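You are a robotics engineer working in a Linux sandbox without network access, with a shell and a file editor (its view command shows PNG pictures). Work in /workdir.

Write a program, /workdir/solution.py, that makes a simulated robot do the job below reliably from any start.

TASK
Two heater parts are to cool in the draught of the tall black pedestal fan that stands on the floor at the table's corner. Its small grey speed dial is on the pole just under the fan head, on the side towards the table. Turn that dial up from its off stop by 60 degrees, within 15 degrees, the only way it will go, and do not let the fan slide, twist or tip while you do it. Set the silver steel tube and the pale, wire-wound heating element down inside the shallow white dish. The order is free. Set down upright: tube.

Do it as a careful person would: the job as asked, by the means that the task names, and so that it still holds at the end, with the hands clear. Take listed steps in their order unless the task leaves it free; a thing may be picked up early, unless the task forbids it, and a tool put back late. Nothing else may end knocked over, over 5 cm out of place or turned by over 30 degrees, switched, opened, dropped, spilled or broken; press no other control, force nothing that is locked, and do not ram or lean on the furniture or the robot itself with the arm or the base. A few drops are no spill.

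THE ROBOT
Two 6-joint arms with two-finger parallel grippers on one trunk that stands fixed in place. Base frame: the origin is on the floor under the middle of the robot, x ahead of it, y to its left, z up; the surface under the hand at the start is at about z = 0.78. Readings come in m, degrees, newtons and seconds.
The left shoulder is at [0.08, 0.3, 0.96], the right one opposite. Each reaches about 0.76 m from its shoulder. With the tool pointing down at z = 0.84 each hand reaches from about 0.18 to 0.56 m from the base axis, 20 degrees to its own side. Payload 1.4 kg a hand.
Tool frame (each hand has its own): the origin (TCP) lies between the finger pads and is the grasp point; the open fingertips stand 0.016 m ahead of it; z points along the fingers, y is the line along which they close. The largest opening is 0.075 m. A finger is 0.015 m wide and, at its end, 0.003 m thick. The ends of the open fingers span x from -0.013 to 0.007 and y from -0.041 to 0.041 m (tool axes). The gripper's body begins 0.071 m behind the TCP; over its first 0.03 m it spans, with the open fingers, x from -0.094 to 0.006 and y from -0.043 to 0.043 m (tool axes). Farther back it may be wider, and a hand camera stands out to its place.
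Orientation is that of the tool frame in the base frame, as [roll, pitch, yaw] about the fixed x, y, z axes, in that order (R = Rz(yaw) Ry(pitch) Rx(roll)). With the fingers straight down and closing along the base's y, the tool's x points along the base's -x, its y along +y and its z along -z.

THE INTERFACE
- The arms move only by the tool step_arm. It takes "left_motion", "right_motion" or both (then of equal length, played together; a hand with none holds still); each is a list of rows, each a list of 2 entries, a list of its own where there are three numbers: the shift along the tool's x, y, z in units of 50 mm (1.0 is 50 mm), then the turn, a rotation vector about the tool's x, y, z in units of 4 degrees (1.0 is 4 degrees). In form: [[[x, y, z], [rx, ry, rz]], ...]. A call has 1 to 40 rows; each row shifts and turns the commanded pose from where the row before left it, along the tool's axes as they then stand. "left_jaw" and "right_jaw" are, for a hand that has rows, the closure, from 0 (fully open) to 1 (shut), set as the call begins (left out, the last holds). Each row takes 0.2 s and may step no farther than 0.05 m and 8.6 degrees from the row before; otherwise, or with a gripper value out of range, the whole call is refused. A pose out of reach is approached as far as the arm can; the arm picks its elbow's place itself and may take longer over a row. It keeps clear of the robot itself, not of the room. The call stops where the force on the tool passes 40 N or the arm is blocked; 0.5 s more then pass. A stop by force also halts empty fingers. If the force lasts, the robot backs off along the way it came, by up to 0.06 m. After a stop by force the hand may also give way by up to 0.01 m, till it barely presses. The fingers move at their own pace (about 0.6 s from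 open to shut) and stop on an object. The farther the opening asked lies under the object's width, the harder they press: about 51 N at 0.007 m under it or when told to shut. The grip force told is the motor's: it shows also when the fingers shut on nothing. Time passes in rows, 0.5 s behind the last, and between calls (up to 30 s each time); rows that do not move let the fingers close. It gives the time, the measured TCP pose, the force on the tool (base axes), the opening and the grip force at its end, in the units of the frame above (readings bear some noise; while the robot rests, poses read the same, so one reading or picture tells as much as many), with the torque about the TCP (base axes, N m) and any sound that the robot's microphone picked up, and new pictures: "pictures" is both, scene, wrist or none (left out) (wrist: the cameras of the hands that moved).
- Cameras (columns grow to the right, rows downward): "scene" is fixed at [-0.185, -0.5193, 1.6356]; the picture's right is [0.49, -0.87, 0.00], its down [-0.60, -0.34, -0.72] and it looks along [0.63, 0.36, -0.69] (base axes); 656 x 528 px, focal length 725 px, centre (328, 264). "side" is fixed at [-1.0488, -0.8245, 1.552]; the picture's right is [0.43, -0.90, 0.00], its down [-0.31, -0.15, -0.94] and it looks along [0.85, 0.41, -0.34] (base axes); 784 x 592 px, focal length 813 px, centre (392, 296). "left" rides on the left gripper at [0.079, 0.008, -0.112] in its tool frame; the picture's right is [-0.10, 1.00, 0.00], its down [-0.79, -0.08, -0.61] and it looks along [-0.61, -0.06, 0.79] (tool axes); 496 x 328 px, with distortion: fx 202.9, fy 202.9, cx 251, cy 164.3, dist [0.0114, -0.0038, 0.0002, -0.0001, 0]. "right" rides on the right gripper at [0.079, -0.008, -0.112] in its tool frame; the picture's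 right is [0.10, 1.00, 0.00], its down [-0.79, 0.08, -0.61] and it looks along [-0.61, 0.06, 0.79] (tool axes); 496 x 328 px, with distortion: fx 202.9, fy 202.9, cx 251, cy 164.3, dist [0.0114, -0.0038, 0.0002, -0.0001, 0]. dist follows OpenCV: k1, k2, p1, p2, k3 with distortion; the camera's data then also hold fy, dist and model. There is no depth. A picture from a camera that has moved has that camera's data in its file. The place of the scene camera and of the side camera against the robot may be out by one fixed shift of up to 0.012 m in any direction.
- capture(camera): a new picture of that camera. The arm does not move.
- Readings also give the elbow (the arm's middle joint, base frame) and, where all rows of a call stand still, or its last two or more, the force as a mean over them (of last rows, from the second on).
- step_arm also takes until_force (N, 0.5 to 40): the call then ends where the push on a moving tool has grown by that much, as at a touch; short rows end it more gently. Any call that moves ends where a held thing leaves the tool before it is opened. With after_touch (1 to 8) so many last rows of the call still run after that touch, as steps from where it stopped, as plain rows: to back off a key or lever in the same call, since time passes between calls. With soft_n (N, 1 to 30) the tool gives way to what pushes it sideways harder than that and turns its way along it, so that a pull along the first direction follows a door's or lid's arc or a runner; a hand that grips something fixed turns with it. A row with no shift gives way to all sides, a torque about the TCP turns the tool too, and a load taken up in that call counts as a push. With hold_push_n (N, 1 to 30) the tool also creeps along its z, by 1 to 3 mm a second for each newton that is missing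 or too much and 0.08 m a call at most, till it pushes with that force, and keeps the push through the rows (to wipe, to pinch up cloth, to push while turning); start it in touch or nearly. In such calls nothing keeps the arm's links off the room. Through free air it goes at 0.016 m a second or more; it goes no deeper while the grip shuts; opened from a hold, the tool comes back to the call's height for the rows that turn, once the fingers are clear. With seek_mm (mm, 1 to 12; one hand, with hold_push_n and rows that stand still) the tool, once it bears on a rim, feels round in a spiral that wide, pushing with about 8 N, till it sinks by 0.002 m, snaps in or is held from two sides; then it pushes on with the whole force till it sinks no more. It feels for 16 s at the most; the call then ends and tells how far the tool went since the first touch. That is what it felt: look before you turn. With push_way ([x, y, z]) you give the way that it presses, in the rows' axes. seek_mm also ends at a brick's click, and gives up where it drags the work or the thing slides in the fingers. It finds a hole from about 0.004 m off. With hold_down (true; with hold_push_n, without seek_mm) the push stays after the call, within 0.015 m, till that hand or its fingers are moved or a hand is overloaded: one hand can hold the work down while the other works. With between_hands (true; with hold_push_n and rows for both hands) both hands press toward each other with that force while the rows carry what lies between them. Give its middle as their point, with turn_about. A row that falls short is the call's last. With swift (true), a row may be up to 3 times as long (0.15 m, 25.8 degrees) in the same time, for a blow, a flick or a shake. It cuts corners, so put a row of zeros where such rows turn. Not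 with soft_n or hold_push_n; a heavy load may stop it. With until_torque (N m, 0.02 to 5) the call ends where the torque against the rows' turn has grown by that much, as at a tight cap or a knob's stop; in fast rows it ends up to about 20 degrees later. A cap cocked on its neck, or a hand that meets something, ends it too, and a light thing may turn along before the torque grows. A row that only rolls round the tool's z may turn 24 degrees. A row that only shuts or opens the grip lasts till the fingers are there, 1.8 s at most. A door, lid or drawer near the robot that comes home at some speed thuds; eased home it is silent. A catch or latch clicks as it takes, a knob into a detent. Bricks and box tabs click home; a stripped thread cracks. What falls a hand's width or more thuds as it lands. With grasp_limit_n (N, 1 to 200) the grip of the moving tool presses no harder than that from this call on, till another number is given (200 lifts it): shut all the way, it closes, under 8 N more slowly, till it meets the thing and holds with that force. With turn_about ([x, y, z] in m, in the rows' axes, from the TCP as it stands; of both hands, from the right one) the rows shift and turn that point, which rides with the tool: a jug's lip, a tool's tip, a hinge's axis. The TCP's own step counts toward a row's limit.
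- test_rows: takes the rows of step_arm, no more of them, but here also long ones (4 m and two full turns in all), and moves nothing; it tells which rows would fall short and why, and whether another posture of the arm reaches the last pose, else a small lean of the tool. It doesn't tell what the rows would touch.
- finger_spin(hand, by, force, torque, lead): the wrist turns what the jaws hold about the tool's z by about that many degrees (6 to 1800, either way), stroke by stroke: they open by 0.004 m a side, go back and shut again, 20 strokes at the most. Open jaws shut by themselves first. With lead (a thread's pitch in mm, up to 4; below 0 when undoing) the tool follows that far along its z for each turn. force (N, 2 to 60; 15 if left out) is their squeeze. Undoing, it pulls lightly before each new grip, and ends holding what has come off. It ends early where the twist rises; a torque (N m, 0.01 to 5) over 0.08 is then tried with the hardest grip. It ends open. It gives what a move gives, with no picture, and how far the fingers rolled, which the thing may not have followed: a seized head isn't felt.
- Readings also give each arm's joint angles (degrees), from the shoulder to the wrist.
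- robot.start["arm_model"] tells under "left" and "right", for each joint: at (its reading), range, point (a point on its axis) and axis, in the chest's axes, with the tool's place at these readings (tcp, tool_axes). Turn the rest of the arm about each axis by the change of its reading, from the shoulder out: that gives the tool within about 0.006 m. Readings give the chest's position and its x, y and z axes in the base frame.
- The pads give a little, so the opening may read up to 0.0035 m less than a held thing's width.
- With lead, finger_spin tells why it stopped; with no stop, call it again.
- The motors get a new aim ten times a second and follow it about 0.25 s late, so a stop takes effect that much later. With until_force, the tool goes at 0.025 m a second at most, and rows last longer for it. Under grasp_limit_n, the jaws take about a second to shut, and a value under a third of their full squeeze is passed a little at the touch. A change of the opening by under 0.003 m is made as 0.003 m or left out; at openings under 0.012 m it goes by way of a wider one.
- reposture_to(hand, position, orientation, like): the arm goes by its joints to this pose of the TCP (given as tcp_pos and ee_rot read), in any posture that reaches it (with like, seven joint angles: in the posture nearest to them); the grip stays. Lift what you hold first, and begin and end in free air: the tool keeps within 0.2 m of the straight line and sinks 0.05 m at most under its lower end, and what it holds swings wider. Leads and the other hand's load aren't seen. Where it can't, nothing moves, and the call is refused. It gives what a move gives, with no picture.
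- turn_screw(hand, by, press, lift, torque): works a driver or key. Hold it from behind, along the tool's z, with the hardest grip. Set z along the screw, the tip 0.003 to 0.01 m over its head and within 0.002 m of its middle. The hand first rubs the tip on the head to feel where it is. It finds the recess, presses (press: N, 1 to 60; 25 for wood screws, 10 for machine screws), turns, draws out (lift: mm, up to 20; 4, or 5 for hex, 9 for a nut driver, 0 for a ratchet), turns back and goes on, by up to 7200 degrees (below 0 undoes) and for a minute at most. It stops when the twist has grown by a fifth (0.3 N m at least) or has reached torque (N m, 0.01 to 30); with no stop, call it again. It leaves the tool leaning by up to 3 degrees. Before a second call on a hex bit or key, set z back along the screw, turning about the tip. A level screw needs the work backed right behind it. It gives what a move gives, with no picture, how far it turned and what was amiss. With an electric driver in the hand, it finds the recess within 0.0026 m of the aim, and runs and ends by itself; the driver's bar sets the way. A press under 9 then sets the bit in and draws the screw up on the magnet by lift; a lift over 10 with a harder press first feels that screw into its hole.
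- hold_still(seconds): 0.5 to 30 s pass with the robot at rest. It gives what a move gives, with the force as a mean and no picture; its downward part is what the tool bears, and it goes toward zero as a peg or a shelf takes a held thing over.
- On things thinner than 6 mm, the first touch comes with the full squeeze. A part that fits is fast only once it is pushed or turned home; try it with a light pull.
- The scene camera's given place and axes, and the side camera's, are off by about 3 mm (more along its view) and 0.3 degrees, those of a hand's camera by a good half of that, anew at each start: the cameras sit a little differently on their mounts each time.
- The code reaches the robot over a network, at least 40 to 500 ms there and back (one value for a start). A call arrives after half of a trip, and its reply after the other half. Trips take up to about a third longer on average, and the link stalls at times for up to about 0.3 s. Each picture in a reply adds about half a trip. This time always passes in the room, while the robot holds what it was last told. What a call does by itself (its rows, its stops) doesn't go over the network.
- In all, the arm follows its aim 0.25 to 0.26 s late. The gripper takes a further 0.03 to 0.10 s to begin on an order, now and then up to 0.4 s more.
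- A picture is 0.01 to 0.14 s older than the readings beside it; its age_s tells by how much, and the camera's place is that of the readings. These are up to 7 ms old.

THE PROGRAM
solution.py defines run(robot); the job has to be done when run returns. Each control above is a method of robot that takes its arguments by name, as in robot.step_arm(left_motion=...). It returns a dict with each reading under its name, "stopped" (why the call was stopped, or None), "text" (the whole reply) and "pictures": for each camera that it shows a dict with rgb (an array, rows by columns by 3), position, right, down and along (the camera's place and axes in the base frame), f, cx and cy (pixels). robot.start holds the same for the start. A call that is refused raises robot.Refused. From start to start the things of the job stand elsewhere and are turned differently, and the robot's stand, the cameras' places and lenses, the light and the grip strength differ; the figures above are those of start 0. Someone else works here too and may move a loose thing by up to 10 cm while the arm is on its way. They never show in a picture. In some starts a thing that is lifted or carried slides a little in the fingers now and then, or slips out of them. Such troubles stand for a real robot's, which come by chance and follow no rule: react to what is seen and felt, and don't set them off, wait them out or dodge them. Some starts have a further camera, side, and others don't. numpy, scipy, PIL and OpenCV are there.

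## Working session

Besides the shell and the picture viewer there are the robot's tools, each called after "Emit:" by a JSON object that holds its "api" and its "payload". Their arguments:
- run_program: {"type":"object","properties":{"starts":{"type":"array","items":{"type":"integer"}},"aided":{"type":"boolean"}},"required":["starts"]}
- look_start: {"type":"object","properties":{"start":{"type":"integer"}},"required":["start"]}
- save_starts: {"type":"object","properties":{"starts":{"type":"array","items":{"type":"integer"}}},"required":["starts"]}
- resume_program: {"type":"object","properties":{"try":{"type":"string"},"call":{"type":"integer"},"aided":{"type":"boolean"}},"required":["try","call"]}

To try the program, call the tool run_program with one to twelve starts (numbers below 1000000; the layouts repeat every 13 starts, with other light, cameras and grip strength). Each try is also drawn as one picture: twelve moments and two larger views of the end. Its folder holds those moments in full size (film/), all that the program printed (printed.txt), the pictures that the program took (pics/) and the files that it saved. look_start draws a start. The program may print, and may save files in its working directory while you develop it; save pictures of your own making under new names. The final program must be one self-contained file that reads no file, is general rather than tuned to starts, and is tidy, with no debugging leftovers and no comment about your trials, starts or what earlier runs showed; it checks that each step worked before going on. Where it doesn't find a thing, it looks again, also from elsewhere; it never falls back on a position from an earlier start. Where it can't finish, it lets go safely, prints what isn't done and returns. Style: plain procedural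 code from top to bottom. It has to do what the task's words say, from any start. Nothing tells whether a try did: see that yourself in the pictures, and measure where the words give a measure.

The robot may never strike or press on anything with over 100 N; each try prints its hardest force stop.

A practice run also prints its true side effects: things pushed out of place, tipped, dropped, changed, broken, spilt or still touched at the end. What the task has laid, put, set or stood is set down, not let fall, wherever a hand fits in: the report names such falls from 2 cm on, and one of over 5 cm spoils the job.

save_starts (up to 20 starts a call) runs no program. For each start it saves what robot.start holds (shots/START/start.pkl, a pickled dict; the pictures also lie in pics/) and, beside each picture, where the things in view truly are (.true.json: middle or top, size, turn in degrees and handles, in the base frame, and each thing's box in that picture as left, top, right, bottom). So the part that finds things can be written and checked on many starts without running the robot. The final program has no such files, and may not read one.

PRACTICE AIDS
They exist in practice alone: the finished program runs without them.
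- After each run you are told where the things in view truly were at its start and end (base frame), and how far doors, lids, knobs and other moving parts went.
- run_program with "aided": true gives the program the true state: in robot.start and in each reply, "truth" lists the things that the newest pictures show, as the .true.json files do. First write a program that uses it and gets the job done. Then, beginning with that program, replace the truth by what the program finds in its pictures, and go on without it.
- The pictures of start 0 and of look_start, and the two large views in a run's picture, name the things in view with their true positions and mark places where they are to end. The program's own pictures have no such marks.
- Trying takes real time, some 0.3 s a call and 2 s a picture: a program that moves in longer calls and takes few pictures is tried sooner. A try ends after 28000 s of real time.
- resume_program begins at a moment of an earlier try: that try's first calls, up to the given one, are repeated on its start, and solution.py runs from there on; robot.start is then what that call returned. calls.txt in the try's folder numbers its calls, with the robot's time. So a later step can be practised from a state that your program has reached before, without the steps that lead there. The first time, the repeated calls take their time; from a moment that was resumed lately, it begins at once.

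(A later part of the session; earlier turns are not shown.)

```bash
cd /workdir; cat src/p3.py src/p3b.py
```

```text
# ---------------------------------------------------------------- moving
# The job is one dictionary: the robot, its last reply, the belief, the objects found so far, the part that is held
# with the tool's pose in that part's frame, and for each hand the commanded pose, the way its joints last moved, and
# its joints at the last look.


def start_job(robot):
    reply = robot.start
    return {"robot": robot, "reply": reply, "belief": first_belief(reply), "known": [], "expected": THINGS,
            "held": None, "grip": None, "set down": set(), "fallen": set(), "clicks": 0, "rng": np.random.default_rng(0),
            "command": {hand: read_pose(reply, hand) for hand in HANDS},
            "lean": {hand: np.zeros(6) for hand in HANDS},
            "looked": {hand: solve_joints(hand, read_pose(reply, hand)) for hand in HANDS}}


def place(job, name):
    return place_of(job["belief"][0], name)


def missing(job):
    return [name for name in job["expected"] if name not in job["known"]]


def forget(job, name):
    job["known"] = [other for other in job["known"] if other != name]


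def joints_read(job, hand):
    return solve_joints(hand, read_pose(job["reply"], hand))


def tool_pose(job, hand):
    return true_pose(job["belief"][0], hand, read_pose(job["reply"], hand))


def opening_of(job, hand):
    return job["reply"][hand + "_width"]


def load_of(job):
    """Balls in the tool frame that cover the held part, also if it should slide down in the fingers."""
    if job["held"] is None:
        return None
    balls = np.vstack([thing_balls(job["held"]) - [0, 0, drop, 0] for drop in (0, 0.025)])
    return np.c_[carry(inverse(job["grip"]), balls[:, :3]), balls[:, 3]]


def own_body(job, hand):
    other = HANDS[hand == "right"]
    return [DECK, MAST] + arm_obstacles(other, joints_read(job, other), 0.03)


def surroundings(job, hand, room):
    """All that an arm must keep clear of. While a thing is missing, it may stand anywhere on the bench."""
    obstacles = obstacles_of(job["belief"][0], [name for name in job["known"] if name != job["held"]], room)
    if "bench" in job["known"] and missing(job):
        obstacles.append(block(place(job, "bench"), [0, -BENCH_WIDTH, 0], [2.5, 0, TUBE_HEIGHT + DISH_FLOOR], room))
    return obstacles + own_body(job, hand)


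def reach_margin(job, hand, poses):
    """The joints at these poses, and by how many degrees they keep within reach; one less for each missing mm."""
    q = solve_joints(hand, poses)
    margin = np.minimum(joint_margin(q), joint_margin(reading_joints(job["belief"][0], hand, poses)))
    return q, margin - 1000 * apart(link_frames(hand, q)[3], poses)[0]


def leeway(job, hand, poses, opening):
    """How far the arm keeps from its surroundings at these poses (-1 where it cannot reach), and its joints there."""
    q, margin = reach_margin(job, hand, poses)
    free = np.full(margin.shape, -1.0)
    if np.any(margin > 4):
        free[margin > 4] = clearance(hand, q[margin > 4], opening, surroundings(job, hand, 0), load_of(job))
    return free, q


def send(job, hand, poses, opening=None, **options):
    """Command these poses, one a row unless a step is too long for that. Returns why the arm stopped, or None."""
    poses = np.concatenate([job["command"][hand][None], poses])
    metres, degrees = apart(poses[:-1], poses[1:])
    parts = np.maximum(metres / 0.048, degrees / 8.3).astype(int) + 1
    poses = np.concatenate([between(a, b, np.arange(1, n + 1) / n) for a, b, n in zip(poses, poses[1:], parts)])
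    if opening is not None:
        options[hand + "_jaw"] = float(np.clip(1 - opening / FULL_OPENING, 0, 1))
    for batch in np.array_split(poses, (len(poses) + 39) // 40):
        steps = inverse(np.concatenate([job["command"][hand][None], batch[:-1]])) @ batch
        rows = np.stack([steps[:, :3, 3] / 0.05, np.degrees(rotvec(steps[:, :3, :3])) / 4], 1).tolist()
        job["reply"] = reply = job["robot"].step_arm(**{hand + "_motion": rows}, **options)
        job["clicks"] += "click" in str(reply.get("heard"))
        lost = reply["stopped"] or "out of reach" in reply["text"] or apart(batch[-1], read_pose(reply, hand))[0] > 0.05
        job["command"][hand] = read_pose(reply, hand) if lost else batch[-1]
        if lost:
            debug("lost", job=job, hand=hand)
            return reply["stopped"] or "fell short"
    return None


def dead_band(hand, q):
    """How far each joint trails its command, in degrees: friction grows with the lever that a joint bears."""
    upper, fore, wrist, tool = (f[:2, 3] for f in link_frames(hand, q))
    levers = np.linalg.norm(tool - np.array([upper, fore, wrist]), axis=1)
    return np.r_[0.2, [0, 0.25, 0.3] + levers * [1.35, 0.6, 1.6], 0.3, 0.25]


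def follow(job, hand, poses, speed=0.1, **options):
    """Lead the tool through these true poses, with a soft start and stop and with friction made up for."""
    q = np.vstack([joints_read(job, hand), reading_joints(job["belief"][0], hand, poses)])
    path = link_frames(hand, q)[3]
    metres, degrees = apart(path[:-1], path[1:])
    way = np.r_[0, np.cumsum(np.maximum(metres, degrees * max(0.003, speed / 30)) + 1e-9)]
    count = int(np.ceil(way[-1] / (speed * 0.2))) + 2
    ramp = np.minimum(np.minimum(np.arange(count), np.arange(count)[::-1]) + 0.7, 2)
    q = np.stack([np.interp(np.r_[0, np.cumsum(ramp)] / ramp.sum() * way[-1], way, c) for c in q.T], -1)
    lean, aims = job["lean"][hand], []
    sag = solve_joints(hand, job["command"][hand]) - q[0] - lean * dead_band(hand, q[0])
    for before, after in zip(q, q[1:]):
        lean = np.clip(lean + (after - before) / 0.15, -1, 1)
        aims.append(after + sag + lean * dead_band(hand, after))
    job["lean"][hand] = lean
    return send(job, hand, link_frames(hand, np.clip(aims, JOINT_LOW + 3, JOINT_HIGH))[3], **options)


def glide(job, hand, goal, speed=0.08, **options):
    return follow(job, hand, between(tool_pose(job, hand), goal, np.linspace(0.1, 1, 10)), speed, **options)


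def settle(job, hand, goal, within=0.002, tries=3):
    """Lead the soft arm on until it has come to the goal; ease off if it is held up. Returns the distance that is left."""
    for _ in range(tries):
        metres, degrees = apart(tool_pose(job, hand), goal)
        if (metres < within and degrees < 1.5) or glide(job, hand, goal, 0.04):
            break
        short = (goal - tool_pose(job, hand))[:3, 3]
        if np.linalg.norm(short) > 0.009 + 0.15 * metres:
            send(job, hand, shift(-short) @ job["command"][hand][None])
            break
    return apart(tool_pose(job, hand), goal)[0]


def set_jaws(job, hand, opening, rows=3, **options):
    return send(job, hand, np.array([job["command"][hand]] * rows), opening, **options)


def travel(job, hand, goal, room=0.015, speed=0.18, **options):
    """Go to a pose round the obstacles. Returns whether the arm got there."""
    start, end = solve_joints(hand, np.array([tool_pose(job, hand), goal]))
    path = plan_joint_path(hand, start, end, opening_of(job, hand), surroundings(job, hand, room), load_of(job))
    return path is not None and not follow(job, hand, path, speed, **options)


def rise(job, hand):
    """Take the hand up and back in a straight line, just far enough to have room."""
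    now = tool_pose(job, hand)
    back, up = combos(np.arange(0, 0.101, 0.02), np.arange(0, 0.161, 0.02))
    offsets = up[:, None] * Z + back[:, None] * unit((arm_base(hand) - now[:3, 3]) * [1, 1, 0])
    free = leeway(job, hand, shift(np.linspace(0, offsets, 7)) @ now, opening_of(job, hand))[0]
    worth = np.minimum(free[-1], 0.035) + 5 * np.minimum(free.min(0) - min(free[0, 0], 0.01), 0) - 0.05 * up - 0.08 * back
    if np.argmax(worth) > 0:
        glide(job, hand, shift(offsets[np.argmax(worth)]) @ now)


# ---------------------------------------------------------------- looking


def photograph(job, hand, pictures="wrist"):
    """New pictures, with the arm at rest. The slack of its joints has changed by as much as they have moved."""
    send(job, hand, job["command"][hand][None], pictures=pictures)
    q = joints_read(job, hand)
    keep = min(0.9, np.exp(-np.linalg.norm(q - job["looked"][hand]) / 40))
    job["belief"] = loosen(job["belief"], SLOT[hand][6:12], keep, SLACK * np.sqrt(1 - keep ** 2))
    job["looked"][hand] = q
    return [make_view(job["reply"], name) for name in job["reply"]["pictures"]]


def camera_mount(job, hand):
    """The hand's camera in its tool frame."""
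    start = job["robot"].start
    return inverse(read_pose(start, hand)) @ camera_frame(start["pictures"][hand])


def aim_camera(job, hand, target, eyes):
    """Tool poses, at random rolls, that put the camera at these places with the target in view above the fingers."""
    ahead, rng = unit(target - eyes), job["rng"]
    right = unit(np.cross(rng.normal(size=eyes.shape), ahead))
    rot = np.stack([right, np.cross(ahead, right), ahead], -1)
    rot = rot @ turn(X, -rng.uniform(0, 24, len(eyes))) @ turn(Y, rng.uniform(-25, 25, len(eyes)))
    return frame(rot, eyes) @ inverse(camera_mount(job, hand))


def go_to_view(job, hand, target, eyes, merits, room, posture=None):
    """Bring the camera to the best of these places that has room and needs no strange posture."""
    poses = aim_camera(job, hand, target, eyes)
    free, q = leeway(job, hand, poses, opening_of(job, hand))
    strange = np.linalg.norm((q - (joints_read(job, hand) if posture is None else posture)) * [1, 1, 1, 1, 1, 0.5], axis=1)
    worth = merits - strange / 120 + 60 * np.minimum(free - room, 0) + np.minimum(joint_margin(q) - 20, 0) / 30
    return any(travel(job, hand, poses[i], room / 2) for i in np.argsort(-worth)[:4] if free[i] > room / 2)
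# ---------------------------------------------------------------- finding the objects

FRESH = {name: [metres, metres, degrees, 0.0003, 0.05, 0.05] for name, metres, degrees in
         (("bench", 0.02, 2), ("fan", 0.015, 6), ("dish", 0.01, 5), ("element", 0.008, 6), ("tube", 0.008, 5))}
LEANING = [0.008, 0.008, 6, 0.004, 4, 4]
CONVINCING = {"bench": 0.45, "fan": 0.4, "dish": 0.55, "element": 0.58, "tube": 0.5}


def guess_bench(belief, views):
    """Where the corner of a pale, colourless top fits best into a plan of the room at table height."""
    cells = np.stack(combos(*[np.arange(-130, 131) / 100] * 2, [TABLE_Z]), -1).reshape(261, 261, 3)
    plan = 0
    for view in views:
        low, high = view["image"].min(-1), view["image"].max(-1)
        pale = np.clip((low - 1.5 * (high - low) - np.percentile(high, 95) + 0.7) / 0.2, -1, 1)
        plan = plan + sample((pale * view["free"]).astype(np.float32), project(view, camera_of(belief[0], view), cells))
    plan, pattern, options = plan.clip(-0.3, 1), np.full((140, 43), -1, np.float32), []
    pattern[20:, :33] = 1
    for yaw in range(-90, 91, 2):
        turned = (cells @ turn(Z, yaw).T)[..., :2]
        scores = cv2.filter2D(sample(plan, turned[..., ::-1] * 100 + 130), -1, pattern, None, (33, 20), 0, cv2.BORDER_CONSTANT)
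        scores[np.linalg.norm(turned, axis=-1) > 0.8] = 0
        options.append((scores.max(), *turned.reshape(-1, 2)[np.argmax(scores)], yaw))
    corner, nearby = flat(*max(options)[1:]), combos(np.arange(-0.3, 0.31, 0.02), [-0.02, 0, 0.02], [-3, 0, 3])
    return [values_of(corner), *search(belief, views, "bench", values_of(corner @ flat(*nearby, 0)), 0.02, 3)]


def guess_fan(belief, views):
    """Places for the fan: on the floor near the bench's corner, facing the bench."""
    x, y, swing = combos(np.arange(-0.4, 0.8, 0.025), np.arange(0.1, 0.8, 0.025), np.arange(-45, 46, 15))
    poses = place_of(belief[0], "bench") @ flat(x, y, np.degrees(np.arctan2(-0.18 - y, 0.5 - x)) + swing, -TABLE_Z)
    places = search(belief, views, "fan", values_of(poses), 0.025, 12, 3)
    return [*places, *values_of(pose_of(places[0]) @ flat(0, 0, [-30, -15, 15, 30], 0))]


def bench_spots(state, step, swing):
    """A grid of frames over the part of the bench that is within reach."""
    x, y, yaw = combos(np.arange(0, 0.9, step), np.arange(-0.005, 0.015 - BENCH_WIDTH, -step), np.arange(0, 180, 1.5 * swing))
    spots = place_of(state, "bench") @ flat(x, y, yaw, 0)
    return spots[np.min([apart(spots, shift(arm_base(hand)))[0] for hand in HANDS], 0) < 0.88]


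def resting(state, name, poses, known):
    """A part's poses, raised where it is on the floor of the dish, and how far its middle line keeps from the things."""
    line = carry(poses, thing_balls(name)[:, :3])
    if "dish" in known:
        lowest = carry(inverse(place_of(state, "dish")), line[np.arange(len(line)), line[..., 2].argmin(1)])
        poses = shift(DISH_FLOOR * Z * np.all(np.abs(lowest[:, :2]) < DISH_HALF, 1, keepdims=True)) @ poses
    return poses, gap(obstacles_of(state, known, 0)[1:], line + 0.003 * Z, 0)


def guess_thing(belief, views, name, known):
    """Places for a loose thing on the bench or in the dish, clear of the known ones."""
    step, swing = {"dish": (0.016, 8), "tube": (0.008, 180), "element": (0.012, 10)}[name]
    poses = bench_spots(belief[0], step, swing)
    if name != "dish":
        poses, room = resting(belief[0], name, poses, known)
        poses = poses[room > 0.003]
    return search(belief, views, name, values_of(poses), step, swing)


def guess_fallen(belief, views, name, known):
    """Places for a part that lies or leans on something. A tube keeps the top end that it was last thought to have."""
    spots, guesses = bench_spots(belief[0], 0.012, 10), []
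    beside = spots[resting(belief[0], name, spots @ lying(name), known)[1] < 0.02]
    leaning = (beside[:, None] @ lying(name, np.r_[-62:-11:10, 12:63:10])).reshape(-1, 4, 4)
    for poses, most in ((spots @ lying(name), 1), (leaning, 0.024)):
        poses, room = resting(belief[0], name, poses, known)
        guesses += search(belief, views, name, values_of(poses[(room > 0.01) & (room < most)]), 0.012, 10)
    poses = pose_of(np.array(guesses))
    if name == "tube":
        poses[poses[:, :3, 2] @ place_of(belief[0], name)[:3, 2] < 0] @= END_FOR_END
    return list(values_of(poses))


def spread_of(name, values):
    """The doubt about a place that has just been guessed."""
    return LEANING if np.any(np.abs(np.sin(np.radians(2 * values[4:]))) > 0.15) else FRESH[name]


def find(belief, views, name, known, fallen):
    """The state in which an object shows best in these pictures, and how many of its edges are found there: none, if
    it is not convincing."""
    if name in THINGS:
        views = [unexplained(belief[0], view, [other for other in known if other != "fan"]) for view in views]
        guesses = guess_thing(belief, views, name, known) + (guess_fallen(belief, views, name, known) if fallen else [])
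    else:
        guesses = guess_fan(belief, views) if name == "fan" else guess_bench(belief, views)
    if belief[0][SLOT[name]].any():
        guesses.append(belief[0][SLOT[name]])
    fits = [align(assume(belief, SLOT[name], guess, spread_of(name, guess)), views, [name], known + [name]) for guess in guesses]
    for (state, _), score, tally in sorted(fits, key=lambda fit: -fit[1]):
        found, visible = tally[name]
        dark = darkness(state, views, name, known) if name in PARTS and not toppled(name, place_of(state, name)) else 1
        debug("find", name, state[SLOT[name]], round(score), tally[name].round(), round(float(dark), 2), [round(f[1]) for f in fits])
        if found > max(25, CONVINCING[name] * visible) and dark > 0.45:
            return state, found
    return belief[0], 0


def study(job, views, wanted=()):
    """Bring the belief up to these pictures: search for the wanted objects that are missing or fit poorly, and give
    up the things that have left their places. Returns the names of the objects that show well."""
    before, untried, hints = job["belief"], [name for name in wanted if name != job["held"]], []
    while True:
        known = job["known"]
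        names = [name for name in known if name != job["held"]]
        job["belief"], _, tally = align(before, views, names, known, hints) if names else (before, 0, {})
        debug("tally", {name: t.round().tolist() for name, t in tally.items()})
        for name in [name for name in untried if name not in tally or tally[name][0] < 0.7 * tally[name][1] - 5]:
            if name != "bench" and "bench" not in known:
                return []
            untried.remove(name)
            others = [other for other in known if other != name]
            state, found = find((job["belief"][0], job["belief"][1] + 0.1 * before[1]), views, name, others, name in job["fallen"])
            if found > 1.25 * tally.get(name, [0])[0] + 5:
                before = assume(before, SLOT[name], state[SLOT[name]], spread_of(name, state[SLOT[name]]))
                job["known"], hints = others + [name], [state]
                break
        else:
            gone = [name for name in THINGS if name in wanted and name in names and tally[name][0] < 0.35 * tally[name][1] - 5]
            if not gone:
                return [name for name in names if tally[name][0] > max(12, 0.38 * tally[name][1])]
            job["known"] = [name for name in known if name not in gone]


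def look(job, hand, wanted=(), pictures="wrist"):
    """Take pictures and study them. Returns the names of the objects that show well."""
    views = photograph(job, hand, pictures)
    for name in THINGS:
        job["belief"] = loosen(job["belief"], SLOT[name][:3], 1, [0.001, 0.001, 0.5])
    if holding(job, hand):
        carried = values_of(tool_pose(job, hand) @ inverse(job["grip"]))
        job["belief"] = assume(job["belief"], SLOT[job["held"]], carried, FRESH[job["held"]])
    return study(job, views, wanted)


def nearest_hand(point):
    return min(HANDS, key=lambda hand: np.linalg.norm(point - arm_base(hand)))


def look_down_at(job, hand, target, wanted):
    """Look at a place on the bench from above, and with the fixed cameras."""
    offsets = job["rng"].uniform([-0.3, -0.3, 0.2], [0.3, 0.3, 0.34], (8000, 3))
    rise(job, hand)
    go_to_view(job, hand, target, target + offsets, -8 * np.linalg.norm(offsets[:, :2], axis=1), 0.035)
    return look(job, hand, wanted, "both")


def find_room(job):
    """Find the bench and the fan, and then make sure of them with the hand that is farther from the bench."""
    start = job["reply"]
    views = [make_view(start, name) for name in start["pictures"]]
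    for attempt in range(4):
        study(job, views, OBJECTS[:2])
        if "fan" in job["known"]:
            break
        for hand in HANDS:
            glide(job, hand, shift(0.015 * Z) @ tool_pose(job, hand) @ frame(turn(Z, (-1) ** attempt * 20), 0 * Z))
        views = photograph(job, "left") + photograph(job, "right", "both")
    else:
        return False
    hand = HANDS[nearest_hand(place(job, "bench")[:3, 3]) == "right"]
    target = carry(place(job, "fan"), np.array([[0.05, 0, 1.08]]))
    eyes = arm_base(hand) + job["rng"].uniform([0.05, -0.3, -0.1], [0.45, 0.3, 0.2], (8000, 3))
    if go_to_view(job, hand, target, eyes, -10 * np.abs(np.linalg.norm(eyes - target, axis=1) - 0.5), 0.045):
        views = views + photograph(job, hand)
    rough = job["belief"], job["known"]
    job["belief"], job["known"] = first_belief(start), []
    for name in OBJECTS[:2]:
        job["belief"] = assume(job["belief"], SLOT[name], rough[0][0][SLOT[name]], FRESH[name])
    study(job, views, OBJECTS)
    if "fan" not in job["known"]:
        job["belief"], job["known"] = rough
    return True


def find_things(job, hand):
    """Search for the loose things that are missing, first where they were last seen and then along the bench; give
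    up those that are nowhere to be seen. A part that is not soon found again may have fallen over."""
    along = np.array([[0.3, -0.15, 0], [0.5, -0.18, 0], [0.12, -0.15, 0], [0.4, -0.08, 0], [0.25, -0.25, 0], [0.6, -0.12, 0]])
    last_seen = [place(job, name)[:3, 3] * [1, 1, 0] + TABLE_Z * Z for name in missing(job) if place(job, name)[2, 3] > 0]
    for count, target in enumerate(2 * last_seen + list(carry(place(job, "bench"), along))):
        if count > 2:
            job["fallen"] |= set(missing(job)) & set(PARTS)
        if missing(job):
            look_down_at(job, hand, target, missing(job))
    job["expected"] = [name for name in THINGS if name in job["known"]]


def examine_tube(job, hand):
    """Look closely at the toppled tube, from its ends and from above, to fix its place and tell its foot from its top."""
    evidence = 0
    for _ in range(3):
        pose, views = place(job, "tube"), []
        middle, offsets = carry(pose, TUBE_HEIGHT / 2 * Z[None]), job["rng"].uniform(-0.2, 0.2, (30000, 3))
        for lean in (0.8, -0.8, 0.1, -0.1):
            misses = np.linalg.norm(offsets - 0.165 * unit(pose[:3, 1] + lean * pose[:3, 2]), axis=1)
            rise(job, hand)
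            if go_to_view(job, hand, middle, middle + offsets[misses < 0.14], -40 * misses[misses < 0.14], 0.025):
                views += photograph(job, hand)
        forget(job, "tube")
        study(job, views or photograph(job, hand), ["tube"])
        if "tube" not in job["known"] or not toppled("tube", place(job, "tube")):
            return
        evidence += sum(groove_depth(job["belief"][0], view, False) - groove_depth(job["belief"][0], view, True) for view in views)
        debug("grooves", [[round(float(groove_depth(job["belief"][0], view, top)), 2) for top in (False, True)] for view in views])
        if abs(evidence) > 0.25:
            break
    values = values_of(place(job, "tube") @ (END_FOR_END if evidence < 0 else np.eye(4)))
    job["belief"] = assume(job["belief"], SLOT["tube"], values, np.multiply(spread_of("tube", values), 0.25))
```

```bash
cd /workdir; cat src/p4.py src/p5.py
```

```text
# ---------------------------------------------------------------- the dial
# The cage leaves no room in front of the dial, so the hand takes it by the rim from the side and swings round its axis.

DIAL_TURN, DIAL_STROKE, DIAL_OPENING = 60, 22, 0.044


def dial_grip(job, side, swing, back=0.0):
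    """The tool at the dial's rim, swung the way that turns it up; side 1 is the side of the OFF mark."""
    level = frame(turn(Z, -17 * side) @ np.array([-X, side * Z, side * Y]).T, [DIAL_OUT + 0.002, -side * (back + 0.001), 0])
    return place(job, "fan") @ frame(turn(X, -np.asarray(swing)), DIAL_Z * Z) @ level


def choose_dial_grip(job):
    """The hand, the side and the middle angle of the stroke that has the most room."""
    options, swings = [], np.arange(-25, 26, 2.5)
    for hand in HANDS:
        for side in (1, -1):
            poses = np.array([dial_grip(job, side, swings, back) for back in (0, 0.04, 0.08)])
            free, q = leeway(job, hand, poses, DIAL_OPENING)
            worth = (free + 0.0002 * np.minimum(joint_margin(q), 20)).min(0) - 0.003 * np.abs(q[0, :, 4]) / 45
            options += [(worth[i - 4:i + 5].min(), hand, side, swings[i]) for i in range(4, len(swings) - 4)]
    return max(options)


def watch_fan(job, hand):
    """Look at the fan with a hand's camera. Returns the picture, or None if the fan was not recognised in it."""
    views = photograph(job, hand)
    belief, _, tally = align(job["belief"], views, ["fan"], job["known"])
    found, visible = tally["fan"]
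    debug("fan", tally["fan"].round(), belief[0][SLOT["fan"]], belief[0][SLOT[hand]][:12].round(1))
    if found < max(12, 0.4 * visible):
        return None
    job["belief"] = belief
    return views[0]


def go_to_dial_view(job, hand, side, room):
    """Bring the camera to where it sees the face of the dial."""
    fan, knob = place(job, "fan"), np.array([DIAL_OUT, 0, DIAL_Z])
    offsets = job["rng"].uniform([0.02, 0.05, -0.12], [0.13, 0.24, 0.14], (12000, 3)) * [1, -side, 1]
    merits = np.log(offsets[:, 0] / (offsets ** 2).sum(1)) + 3 * offsets[:, 2]
    posture = solve_joints(hand, dial_grip(job, side, 0, 0.05))
    return go_to_view(job, hand, carry(fan, knob[None]), carry(fan, knob + offsets), merits, room, posture)


def pointer_angle(job, view):
    """The angle from OFF at which a bright line best matches the dial's face, and how well it does (up to 1)."""
    eye, face = eyes_of(job["belief"][0], view, "fan"), DIAL_OUT + DIAL_HALF + 0.0011
    disc = project(view, eye, facing(lathe(*[(r, face) for r in np.arange(0.002, 0.0101, 0.0005)]), DIAL_Z))
    angles, line = np.arange(-15, 196), beads([face, -0.002, 0], [face, -0.0105, 0], 12)
    lines = project(view, eye, carry(frame(turn(X, -angles), DIAL_Z * Z), line))
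    patterns = np.exp(-((disc - lines[:, :, None]) ** 2).sum(-1) / 2).sum(1)
    u, v = (disc - disc.mean(0)).T
    shading = np.linalg.qr(np.c_[np.ones(len(disc)), u, v, u * u, u * v, v * v])[0]
    seen, patterns = (unit(a - a @ shading @ shading.T) for a in (sample(view["image"], disc).mean(-1), patterns))
    return angles[np.argmax(patterns @ seen)], (patterns @ seen).max()


def read_dial(job, hand, side):
    """The dial's angle as its pointer shows it, or None."""
    for _ in range(4):
        view = watch_fan(job, hand) if go_to_dial_view(job, hand, side, 0.015) else None
        if view is not None:
            angle, sureness = pointer_angle(job, view)
            debug("pointer", angle, sureness)
            if sureness > 0.55:
                return angle
    return None


def stroke_dial(job, hand, side, middle, degrees):
    """Turn the dial by this much in short strokes. Returns how much of it the hand has made with a good grip."""
    count = int(np.ceil(abs(1.04 * degrees) / DIAL_STROKE))
    swings = middle + np.linspace(-0.52, 0.52, 9) * degrees / count
    if not travel(job, hand, dial_grip(job, side, swings[0], 0.08), 0.01):
        return 0
    for back in (0.035, 0):
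        if watch_fan(job, hand) is None or glide(job, hand, dial_grip(job, side, swings[0], back), 0.04):
            glide(job, hand, dial_grip(job, side, swings[0], 0.08))
            return 0
    watch_fan(job, hand)
    made, swing = 0, swings[0]
    for _ in range(count):
        if swing != swings[0] and follow(job, hand, dial_grip(job, side, swings[::-1][1:]), 0.04):
            break
        swing = swings[0]
        settle(job, hand, dial_grip(job, side, swing))
        set_jaws(job, hand, 0, 6, grasp_limit_n=30)
        debug("shut", job=job, hand=hand, goal=dial_grip(job, side, swing))
        held = abs(opening_of(job, hand) - 2 * DIAL_RADIUS) < 0.005
        if held:
            held, swing = not follow(job, hand, dial_grip(job, side, swings[1:]), 0.03), swings[-1]
        debug("swung", job=job, hand=hand, goal=dial_grip(job, side, swing))
        set_jaws(job, hand, DIAL_OPENING)
        if not held:
            break
        made += degrees / count
    glide(job, hand, dial_grip(job, side, swing, 0.08), 0.05)
    return made


def turn_dial(job):
    """Returns what is amiss, or None."""
    worth, hand, side, middle = choose_dial_grip(job)
    if worth < -0.02:
        return "no hand reaches the dial"
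    set_jaws(job, hand, DIAL_OPENING, 1)
    if not any(go_to_dial_view(job, hand, side, 0.035) and watch_fan(job, hand) for _ in range(4)):
        return "the dial was not found"
    angle = 0
    for _ in range(5):
        clicks = job["clicks"]
        made = stroke_dial(job, hand, side, choose_dial_grip(job)[3], DIAL_TURN - angle)
        seen, in_detent = read_dial(job, hand, side), job["clicks"] > clicks
        if seen is None and not in_detent:
            return "the dial's pointer could not be read"
        angle = angle + made if seen is None else seen
        if abs(angle - DIAL_TURN) < (20 if in_detent else 7):
            return None
    return f"the dial stands at about {angle:.0f} degrees"
# ---------------------------------------------------------------- choosing the grips and the spots
# A step takes a part to the dish, or to a spot on the bench where it can be gripped better (a toppled tube may be laid
# on its side there). Seven numbers from -1 to 1 choose how: the tool's tilt, the grip's place along the part, the side
# that the tool comes from, the spot's x, y and yaw, and the sidestep.

PART_WIDTH = {"element": 0.028, "tube": 2 * TUBE_RADIUS}
TAKE_ROOM, LEAVE_ROOM, HOVER, GRIP_FORCE = 0.028, 0.02, 0.07, 25
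MARGINS = {"fan": (0.012, 0.05), "bench": (0.005, 0.035), "dish": (0.002, 0.025), "element": (0.004, 0.035), "tube": (0.005, 0.04)}


def grip_of(name, pose, choice):
    """The tool's pose in the frame of a part that stands or lies like this."""
    tilt, along, side = 70 * choice[..., 0], choice[..., 1:2], 180 * choice[..., 2]
    if name == "element":
        return frame(turn(Z, 180 * np.round(side / 180)) @ turn(Y, 180 - tilt), 0.03 * along * X + 0.022 * Z)
    if toppled(name, pose):
        way = np.where(side < 0, -1, 1)
        return frame(turn(Z, -90 * way) @ turn(Y, 180 - way * (90 + tilt)), (0.052 + 0.035 * along) * Z + 0.004 * Y)
    return frame(turn(Z, side) @ turn(Y, 180 - tilt), (0.064 + 0.018 * along) * Z)


def sidestep(job, name, pose, choice):
    """A fallen part may lie against something: the open jaws then come down off its middle and draw it away."""
    most = 0.02 if toppled(name, pose) else 0.01 * (name == "element" and name in job["fallen"])
    return shift(most * choice[..., 6:] * Y)


def spot_of(job, goal, choice):
    x, y, yaw = np.moveaxis(choice[..., 3:6], -1, 0)
    if goal == "dish":
        return place(job, goal) @ flat(0.07 * x, 0.05 * y, 180 * yaw, DISH_FLOOR)
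    spot = place(job, "bench") @ flat(0.35 + 0.27 * x, 0.1 * y - 0.18, 180 * yaw, 0)
    return spot @ lying("tube") if goal == "side" else spot


def backed(pose, metres):
    """The tool drawn back from a pose, between straight up and along its fingers."""
    return shift(metres * unit(Z - pose[..., :3, 2])) @ pose


def strains(job, hand, steps, choices):
    """For each row of choices, how tight each of its margins is: 0 is ample, 1 is the least that will do."""
    def strain(margin, least, ample):
        return np.maximum(ample - margin, 0) / (ample - least)

    def room_from(other, centres, radii):
        return gap(object_obstacles(other, np.eye(4), 0), carry(inverse(where[other]), centres), radii)

    where, rows = {name: place(job, name) for name in job["known"]}, []
    for index, ((name, goal), choice) in enumerate(zip(steps, np.swapaxes(choices, 0, 1))):
        in_hand, others = index == 0 and name == job["held"], [other for other in where if other != name]
        grip = job["grip"] if in_hand else grip_of(name, where[name], choice)
        spot, balls = spot_of(job, goal, choice), thing_balls(name)
        start = where[name] @ grip @ sidestep(job, name, where[name], choice)
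        for pose, room, back in [(spot @ grip, LEAVE_ROOM, 0.05)] + [(start, TAKE_ROOM, 0.07)] * (not in_hand):
            poses = np.array([pose, shift(HOVER * Z) @ pose, backed(pose, back)])
            q, margin = reach_margin(job, hand, poses)
            centres, radii = body_balls(hand, q, PART_WIDTH[name] + room)
            fingertips = np.linalg.norm(centres - poses[..., None, :3, 3], axis=-1, keepdims=True) < 0.045
            rows += [strain(margin.min(0), 5, 35), strain(gap(own_body(job, hand), centres, radii).min(0), 0, 0.04)]
            for other in others:
                points = centres + 0.025 * Z * fingertips if other == "bench" else centres
                rows.append(strain(room_from(other, points, radii).min(0), *MARGINS[other]))
        for other in [other for other in others if other in THINGS and other != goal]:
            rows.append(strain(room_from(other, carry(spot, balls[:, :3]), balls[:, 3]), *MARGINS[other]))
        walls = wall_gap(inverse(where["dish"]) @ spot, name)
        rows.append(strain(walls, 0.004, 0.028) if goal == "dish" else strain(-walls, 0, 0.05))
        rows += [0.7 * np.abs(choice[:, 1]), 0.8 * np.abs(choice[:, 6])]
        where[name] = spot
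    return np.transpose(rows)


def choose(job, hand, steps, seed=None, rounds=50):
    """Breed the best choices for these steps. Returns their cost, their tightest strain, and themselves."""
    rng = job["rng"]
    brood = rng.uniform(-1, 1, (600, len(steps), 7)) if seed is None else seed[None]
    pool, costs = brood[:0], np.zeros(0)
    for niche in np.linspace(0.9 if seed is None else 0, -0.3, rounds):
        pool, costs = np.concatenate([pool, brood]), np.r_[costs, (strains(job, hand, steps, brood) ** 3).sum(1)]
        pool, costs = pool[np.argsort(costs)[:200]], np.sort(costs)[:200]
        outdone = np.tril(np.abs(pool[:, None] - pool).max((2, 3)) < niche, -1).any(1)
        pool, costs = pool[~outdone][:24], costs[~outdone][:24]
        parents = np.where(rng.random((200, len(steps))) < 0.15, *rng.integers(len(pool), size=(2, 200, 1)))
        sizes = np.exp(rng.uniform(-4, 0.3, (200, len(steps), 1))) * (rng.random((200, len(steps), 7)) < 0.4)
        brood = pool[parents, np.arange(len(steps))] + sizes * rng.normal(size=sizes.shape)
        brood[..., 2::3] = (brood[..., 2::3] + 1) % 2 - 1
        brood = brood.clip(-1, 1)
    return costs[0], strains(job, hand, steps, pool[:1]).max(), pool[0]


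def plan_steps(job, hand, parts):
    """The steps and choices that get these parts, or else one of them, into the dish with the most room; None if there
    is too little."""
    direct = [[(name, "dish") for name in order] for order in sorted({tuple(parts), tuple(parts[::-1])})]
    stages = [(name, "bench") for name in parts] + [(name, "side") for name in parts if toppled(name, place(job, name))]
    plans = []
    for options in (direct, [[stage] + steps for stage in stages for steps in direct]):
        for steps in options:
            cost, tightest, choices = choose(job, hand, steps)
            debug("plan", steps, round(cost, 2), round(tightest, 2), choices.round(2).tolist())
            plans.append((cost + 0.8 * len(steps) + 0.3 * (steps[-1][0] == "element"), tightest, steps, choices))
        cost, tightest, steps, choices = min(plans, key=lambda plan: plan[0] + 5 * (plan[1] > 1))
        if tightest < 0.85:
            break
    if tightest < 1.1:
        return steps, choices
    return None if len(parts) == 1 else plan_steps(job, hand, parts[:1]) or plan_steps(job, hand, parts[1:])
```

```bash
cd /workdir; cat src/p6.py src/p9.py; cat dev/ex.py dev/solution_wrap.py dev/solution_drop.py dev/build.py dev/edit.py
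```

```text
# ---------------------------------------------------------------- taking a part and setting it down


def near(a, b, metres, degrees):
    distance, angle = apart(a, b)
    return distance < metres and angle < degrees


def holding(job, hand):
    """Whether the part is still between the fingers. One that has slipped out must be searched for."""
    name = job["held"]
    if name is not None and abs(opening_of(job, hand) - PART_WIDTH[name]) > 0.008:
        debug("dropped", job=job, hand=hand)
        below = np.r_[tool_pose(job, hand)[:2, 3], 0, TABLE_Z, 0, 0]
        job["held"], job["belief"] = None, assume(job["belief"], SLOT[name], below, FRESH[name])
        job["fallen"].add(name)
        forget(job, name)
    return job["held"] is not None


def squared(name, grip):
    """The grip as it is once the jaws have centred the part and lined it up with themselves."""
    closing = unit(grip[:3, 1] * ([1, 1, 0] if name == "tube" else Y))
    return frame(rotmat(np.cross(grip[:3, 1], closing)) @ grip[:3, :3], grip[:3, 3] - closing * (closing @ grip[:3, 3]))


def take(job, hand, name, choice):
    """Grip a part and lift it. Returns whether it hangs in the fingers."""
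    grip = grip_of(name, place(job, name), choice) @ sidestep(job, name, place(job, name), choice)
    planned, opening = place(job, name) @ grip, PART_WIDTH[name] + TAKE_ROOM
    set_jaws(job, hand, opening)
    if not travel(job, hand, backed(planned, 0.07)):
        return False
    for back in (0.035, 0):
        seen = name in look(job, hand, [name])
        goal = place(job, name) @ grip
        debug("take", back, seen, job=job, hand=hand, goal=goal)
        if not seen or not near(goal, planned, 0.02, 10) or settle(job, hand, backed(goal, back), 0.003) > 0.007:
            break
    else:
        set_jaws(job, hand, 0, 7, grasp_limit_n=GRIP_FORCE)
        debug("shut", job=job, hand=hand, goal=goal)
        if abs(opening_of(job, hand) - PART_WIDTH[name]) < 0.006:
            job["held"], job["grip"] = name, squared(name, inverse(place(job, name)) @ tool_pose(job, hand))
            job["set down"].discard(name)
            glide(job, hand, shift(HOVER * Z) @ goal, 0.05)
            debug("lifted", job=job, hand=hand, goal=goal)
            return holding(job, hand)
        set_jaws(job, hand, opening)
    glide(job, hand, backed(planned, 0.07), 0.05)
    forget(job, name)
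    return False


def lower_to_touch(job, hand, goal):
    """Lower the held part in short steps until it bears on something, which is early if it has slid in the fingers;
    then ease off. Returns whether it does."""
    height, lag = (tool_pose(job, hand) - goal)[2, 3], 0
    for _ in range(16):
        aim = min(height - 0.009, 0.045)
        stopped = glide(job, hand, shift(aim * Z) @ goal, 0.03)
        height = (tool_pose(job, hand) - goal)[2, 3]
        debug("down", round(aim * 1000), job=job, hand=hand, goal=goal)
        lag = lag + height - aim if height - aim > 0.004 else 0
        if stopped or not holding(job, hand) or height < -0.02:
            break
        if lag > 0.005 + min(max(height - 0.004, 0), 0.006):
            send(job, hand, shift((lag - 0.003) * Z) @ job["command"][hand][None])
            return True
    return False


def let_go(job, hand, spot):
    name, values = job["held"], np.r_[values_of(tool_pose(job, hand) @ inverse(job["grip"]))[:3], values_of(spot)[3:]]
    job["held"], job["belief"] = None, assume(job["belief"], SLOT[name], values, FRESH[name])
    job["set down"].add(name)
    if spot[2, 2] > 0.99:
        job["fallen"].discard(name)
    set_jaws(job, hand, PART_WIDTH[name] + LEAVE_ROOM, 4)
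    debug("open", job=job, hand=hand)
    glide(job, hand, backed(tool_pose(job, hand), 0.06), 0.04)


def put(job, hand, steps, choices):
    """Carry the held part to its spot, watching the dish, and set it down; failing that, where it was taken."""
    name, origin, touching = steps[0][0], place(job, steps[0][0]), False
    for attempt in range(14):
        dish = place(job, "dish")
        look(job, hand, ["dish"], "both")
        if job["held"] is None:
            return
        moved = "dish" not in job["known"] or not near(dish, place(job, "dish"), 0.012, 6)
        if touching and (attempt > 9 or not moved):
            break
        if touching:
            glide(job, hand, shift(HOVER * Z) @ tool_pose(job, hand), 0.05)
        if moved and attempt < 9:
            look_down_at(job, hand, place(job, "dish")[:3, 3], THINGS)
            find_things(job, hand)
        if not holding(job, hand):
            return
        spot = origin
        if "dish" in job["known"] and attempt < 9:
            if attempt == 0 or strains(job, hand, steps, choices[None]).max() > 0.95:
                _, tightest, choices = choose(job, hand, steps, choices, 15)
                if tightest > 1.1:
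                    _, tightest, choices = choose(job, hand, steps)
                debug("spot", tightest, choices.round(2).tolist())
            if strains(job, hand, steps, choices[None]).max() < 1.2:
                spot = spot_of(job, steps[0][1], choices[0])
        goal = spot @ job["grip"]
        debug("put", attempt, job=job, hand=hand, goal=goal)
        touching = near(shift(HOVER * Z) @ goal, tool_pose(job, hand), 0.025, 15) and lower_to_touch(job, hand, goal)
        if not touching and holding(job, hand):
            low = (goal - tool_pose(job, hand))[2, 3] + HOVER
            if low > 0.02:
                glide(job, hand, shift(low * Z) @ tool_pose(job, hand), 0.05)
            travel(job, hand, shift(HOVER * Z) @ goal, 0.008, 0.1)
    else:
        lower_to_touch(job, hand, shift((origin @ job["grip"] - tool_pose(job, hand))[2, 3] * Z) @ tool_pose(job, hand))
    if holding(job, hand):
        let_go(job, hand, spot)


def in_dish(job, name):
    if name not in job["known"] or "dish" not in job["known"]:
        return False
    pose = inverse(place(job, "dish")) @ place(job, name)
    return wall_gap(pose, name) > -0.004 and pose[2, 2] > 0.98 and pose[2, 3] < DISH_FLOOR + 0.005


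def move_parts(job):
    """Set both parts down in the dish, and see them there."""
    hand, doubts = nearest_hand(carry(place(job, "bench"), np.array([[0.3, -0.18, 0]]))[0]), 0
    for _ in range(14):
        find_things(job, hand)
        if "dish" not in job["known"]:
            return
        look_down_at(job, hand, place(job, "dish")[:3, 3], THINGS)
        if "tube" in job["known"] and toppled("tube", place(job, "tube")) and not missing(job):
            examine_tube(job, hand)
        if missing(job):
            continue
        parts = [name for name in PARTS if name in job["known"] and not (in_dish(job, name) and name in job["set down"])]
        if not parts or doubts > 1:
            return
        plan = plan_steps(job, hand, parts)
        if plan is None:
            doubts += 1
            for name in parts:
                forget(job, name)
        elif take(job, hand, plan[0][0][0], plan[1][0]):
            put(job, hand, *plan)


# ---------------------------------------------------------------- the job


def withdraw(job, hand):
    home = shift(0.05 * Z) @ read_pose(job["robot"].start, hand)
    rise(job, hand)
    if leeway(job, hand, home[None], opening_of(job, hand))[0][0] > 0.04:
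        travel(job, hand, home)


def do_job(job):
    """Returns a list of what is not done. The dial comes last, so that no hand works near the running fan."""
    if not find_room(job):
        return ["the bench and the fan were not found"]
    move_parts(job)
    hand = choose_dial_grip(job)[1]
    amiss = turn_dial(job)
    withdraw(job, hand)
    move_parts(job)
    return [amiss] * bool(amiss) + [f"the {name} is not in the dish" for name in PARTS if not in_dish(job, name)]
def debug(*a, job=None, hand=None, goal=None):
    if job is not None:
        r = job["reply"]
        a += ("t", r["t"], r["stopped"], "F", r[hand + "_contact_force"], "w", r[hand + "_width"], r[hand + "_finger_force"], r.get("heard", ""))
        if goal is not None:
            now = tool_pose(job, hand)
            a += ("off", ((now[:3, 3] - goal[:3, 3]) * 1000).round(1), round(float(apart(goal, now)[1]), 1))
    print(*a, file=open("debug.txt", "a"))
import sys; sys.path.insert(0,'/workdir/dev')
from tv import *
import traceback
class Rec:
    """logs calls, and the belief after each look"""
    def __init__(s,robot):
        s.r=robot; s.start=robot.start; s.Refused=robot.Refused; s.log=[('start',{},robot.start)]; s.looks=[]
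    def __getattr__(s,n):
        f=getattr(s.r,n)
        def g(**k):
            r=f(**k); s.log.append((n,k,r)); return r
        return g
    def save(s):
        pickle.dump(s.log,open('log.pkl','wb')); pickle.dump(s.looks,open('looks.pkl','wb'))
def instrument(nodside=False):
    study0=main.study
    def study(job,views,wanted=()):
        R=job['robot']; before={k:v for k,v in job.items() if k not in('robot','reply')}; before=pickle.loads(pickle.dumps(before))
        out=study0(job,views,wanted); st=job['belief'][0]
        R.looks.append(dict(call=len(R.log)-1,before=before,state=st,known=list(job['known']),held=job['held'],wanted=list(wanted),seen=out))
        T=truth(job['reply'].get('truth',[])); s=''
        for k in THINGS:
            if k in T and k in job['known']:
                c=carry(place(job,k),np.array([[0,0,{'tube':.0475,'element':.0155,'dish':.017}[k]]]))[0]
                s+=' %s %s'%(k[:2],((c-T[k]['centre'])*1000).round().astype(int).tolist())
        debug('LOOK',len(R.looks)-1,'call',len(R.log)-1,'t',job['reply']['t'],'seen',[n[:2] for n in out],s)
        return out
    main.study=study
def resume_job(robot,run,look):
    """robot: Rec. job as it was after the given look of an earlier try (resume at that look's call)"""
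    L=pickle.load(open(f'/workdir/runs/{run}/log.pkl','rb')); k=pickle.load(open(f'/workdir/runs/{run}/looks.pkl','rb'))[look]
    now=robot.start; robot.start=L[0][2]; job=start_job(robot); job.update(k['before']); job['reply']=now
    robot.log=[L[0],('resume',{},now)]
    return job,k
def inject_drop(job,share_tube=0.7):
    """rehearsal only: open the jaws once in the middle of a carry"""
    rng=np.random.default_rng(int(job['reply']['pictures']['right']['rgb'].sum())%100000)
    todo={'name':'tube' if rng.random()<share_tube else 'element','f':rng.uniform(.15,1.1)}
    follow0=main.follow
    def follow(job,hand,poses,speed=0.1,**o):
        if job['held']==todo['name'] and job['held'] and len(poses)>=30:
            todo['name']=None; i=int(min(todo['f'],1)*len(poses)); debug('INJECT',job['held'],todo['f'])
            follow0(job,hand,poses[:max(i-3,1)],speed)
            follow0(job,hand,poses[max(i-3,1):i+4],speed,opening=0.058); set_jaws(job,hand,0,4); return 'dropped'
        return follow0(job,hand,poses,speed,**o)
    main.follow=follow
import sys; sys.path.insert(0,'/workdir/dev')
from ex import *
def run(robot):
    robot=Rec(robot); instrument(); job=start_job(robot)
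    try: print(do_job(job))
    except Exception: traceback.print_exc(file=sys.stdout)
    finally: robot.save()
import sys; sys.path.insert(0,'/workdir/dev')
from ex import *
def run(robot):
    robot=Rec(robot); instrument(); job=start_job(robot); inject_drop(job)
    try: find_room(job); move_parts(job); print([bool(in_dish(job,n)) for n in PARTS])
    except Exception: traceback.print_exc(file=sys.stdout)
    finally: robot.save()
import glob
s='\n\n'.join(open(f).read().strip('\n')+'\n' for f in sorted(glob.glob('/workdir/src/p*.py')))
open('/workdir/dev/main.py','w').write(s)
def sub(f,a,b):
    f='/workdir/src/'+f+'.py'; s=open(f).read(); assert s.count(a)==1,(f,a,s.count(a)); open(f,'w').write(s.replace(a,b))
def fn(f,name,new):
    f='/workdir/src/'+f+'.py'; s=open(f).read(); i=s.index('def %s('%name); j=s.find('\n\n\n',i); j=len(s) if j<0 else j
    open(f,'w').write((s[:i]+new.strip('\n')+s[j:] if new else s[:i]+s[j+3:]).rstrip('\n')+'\n')
```

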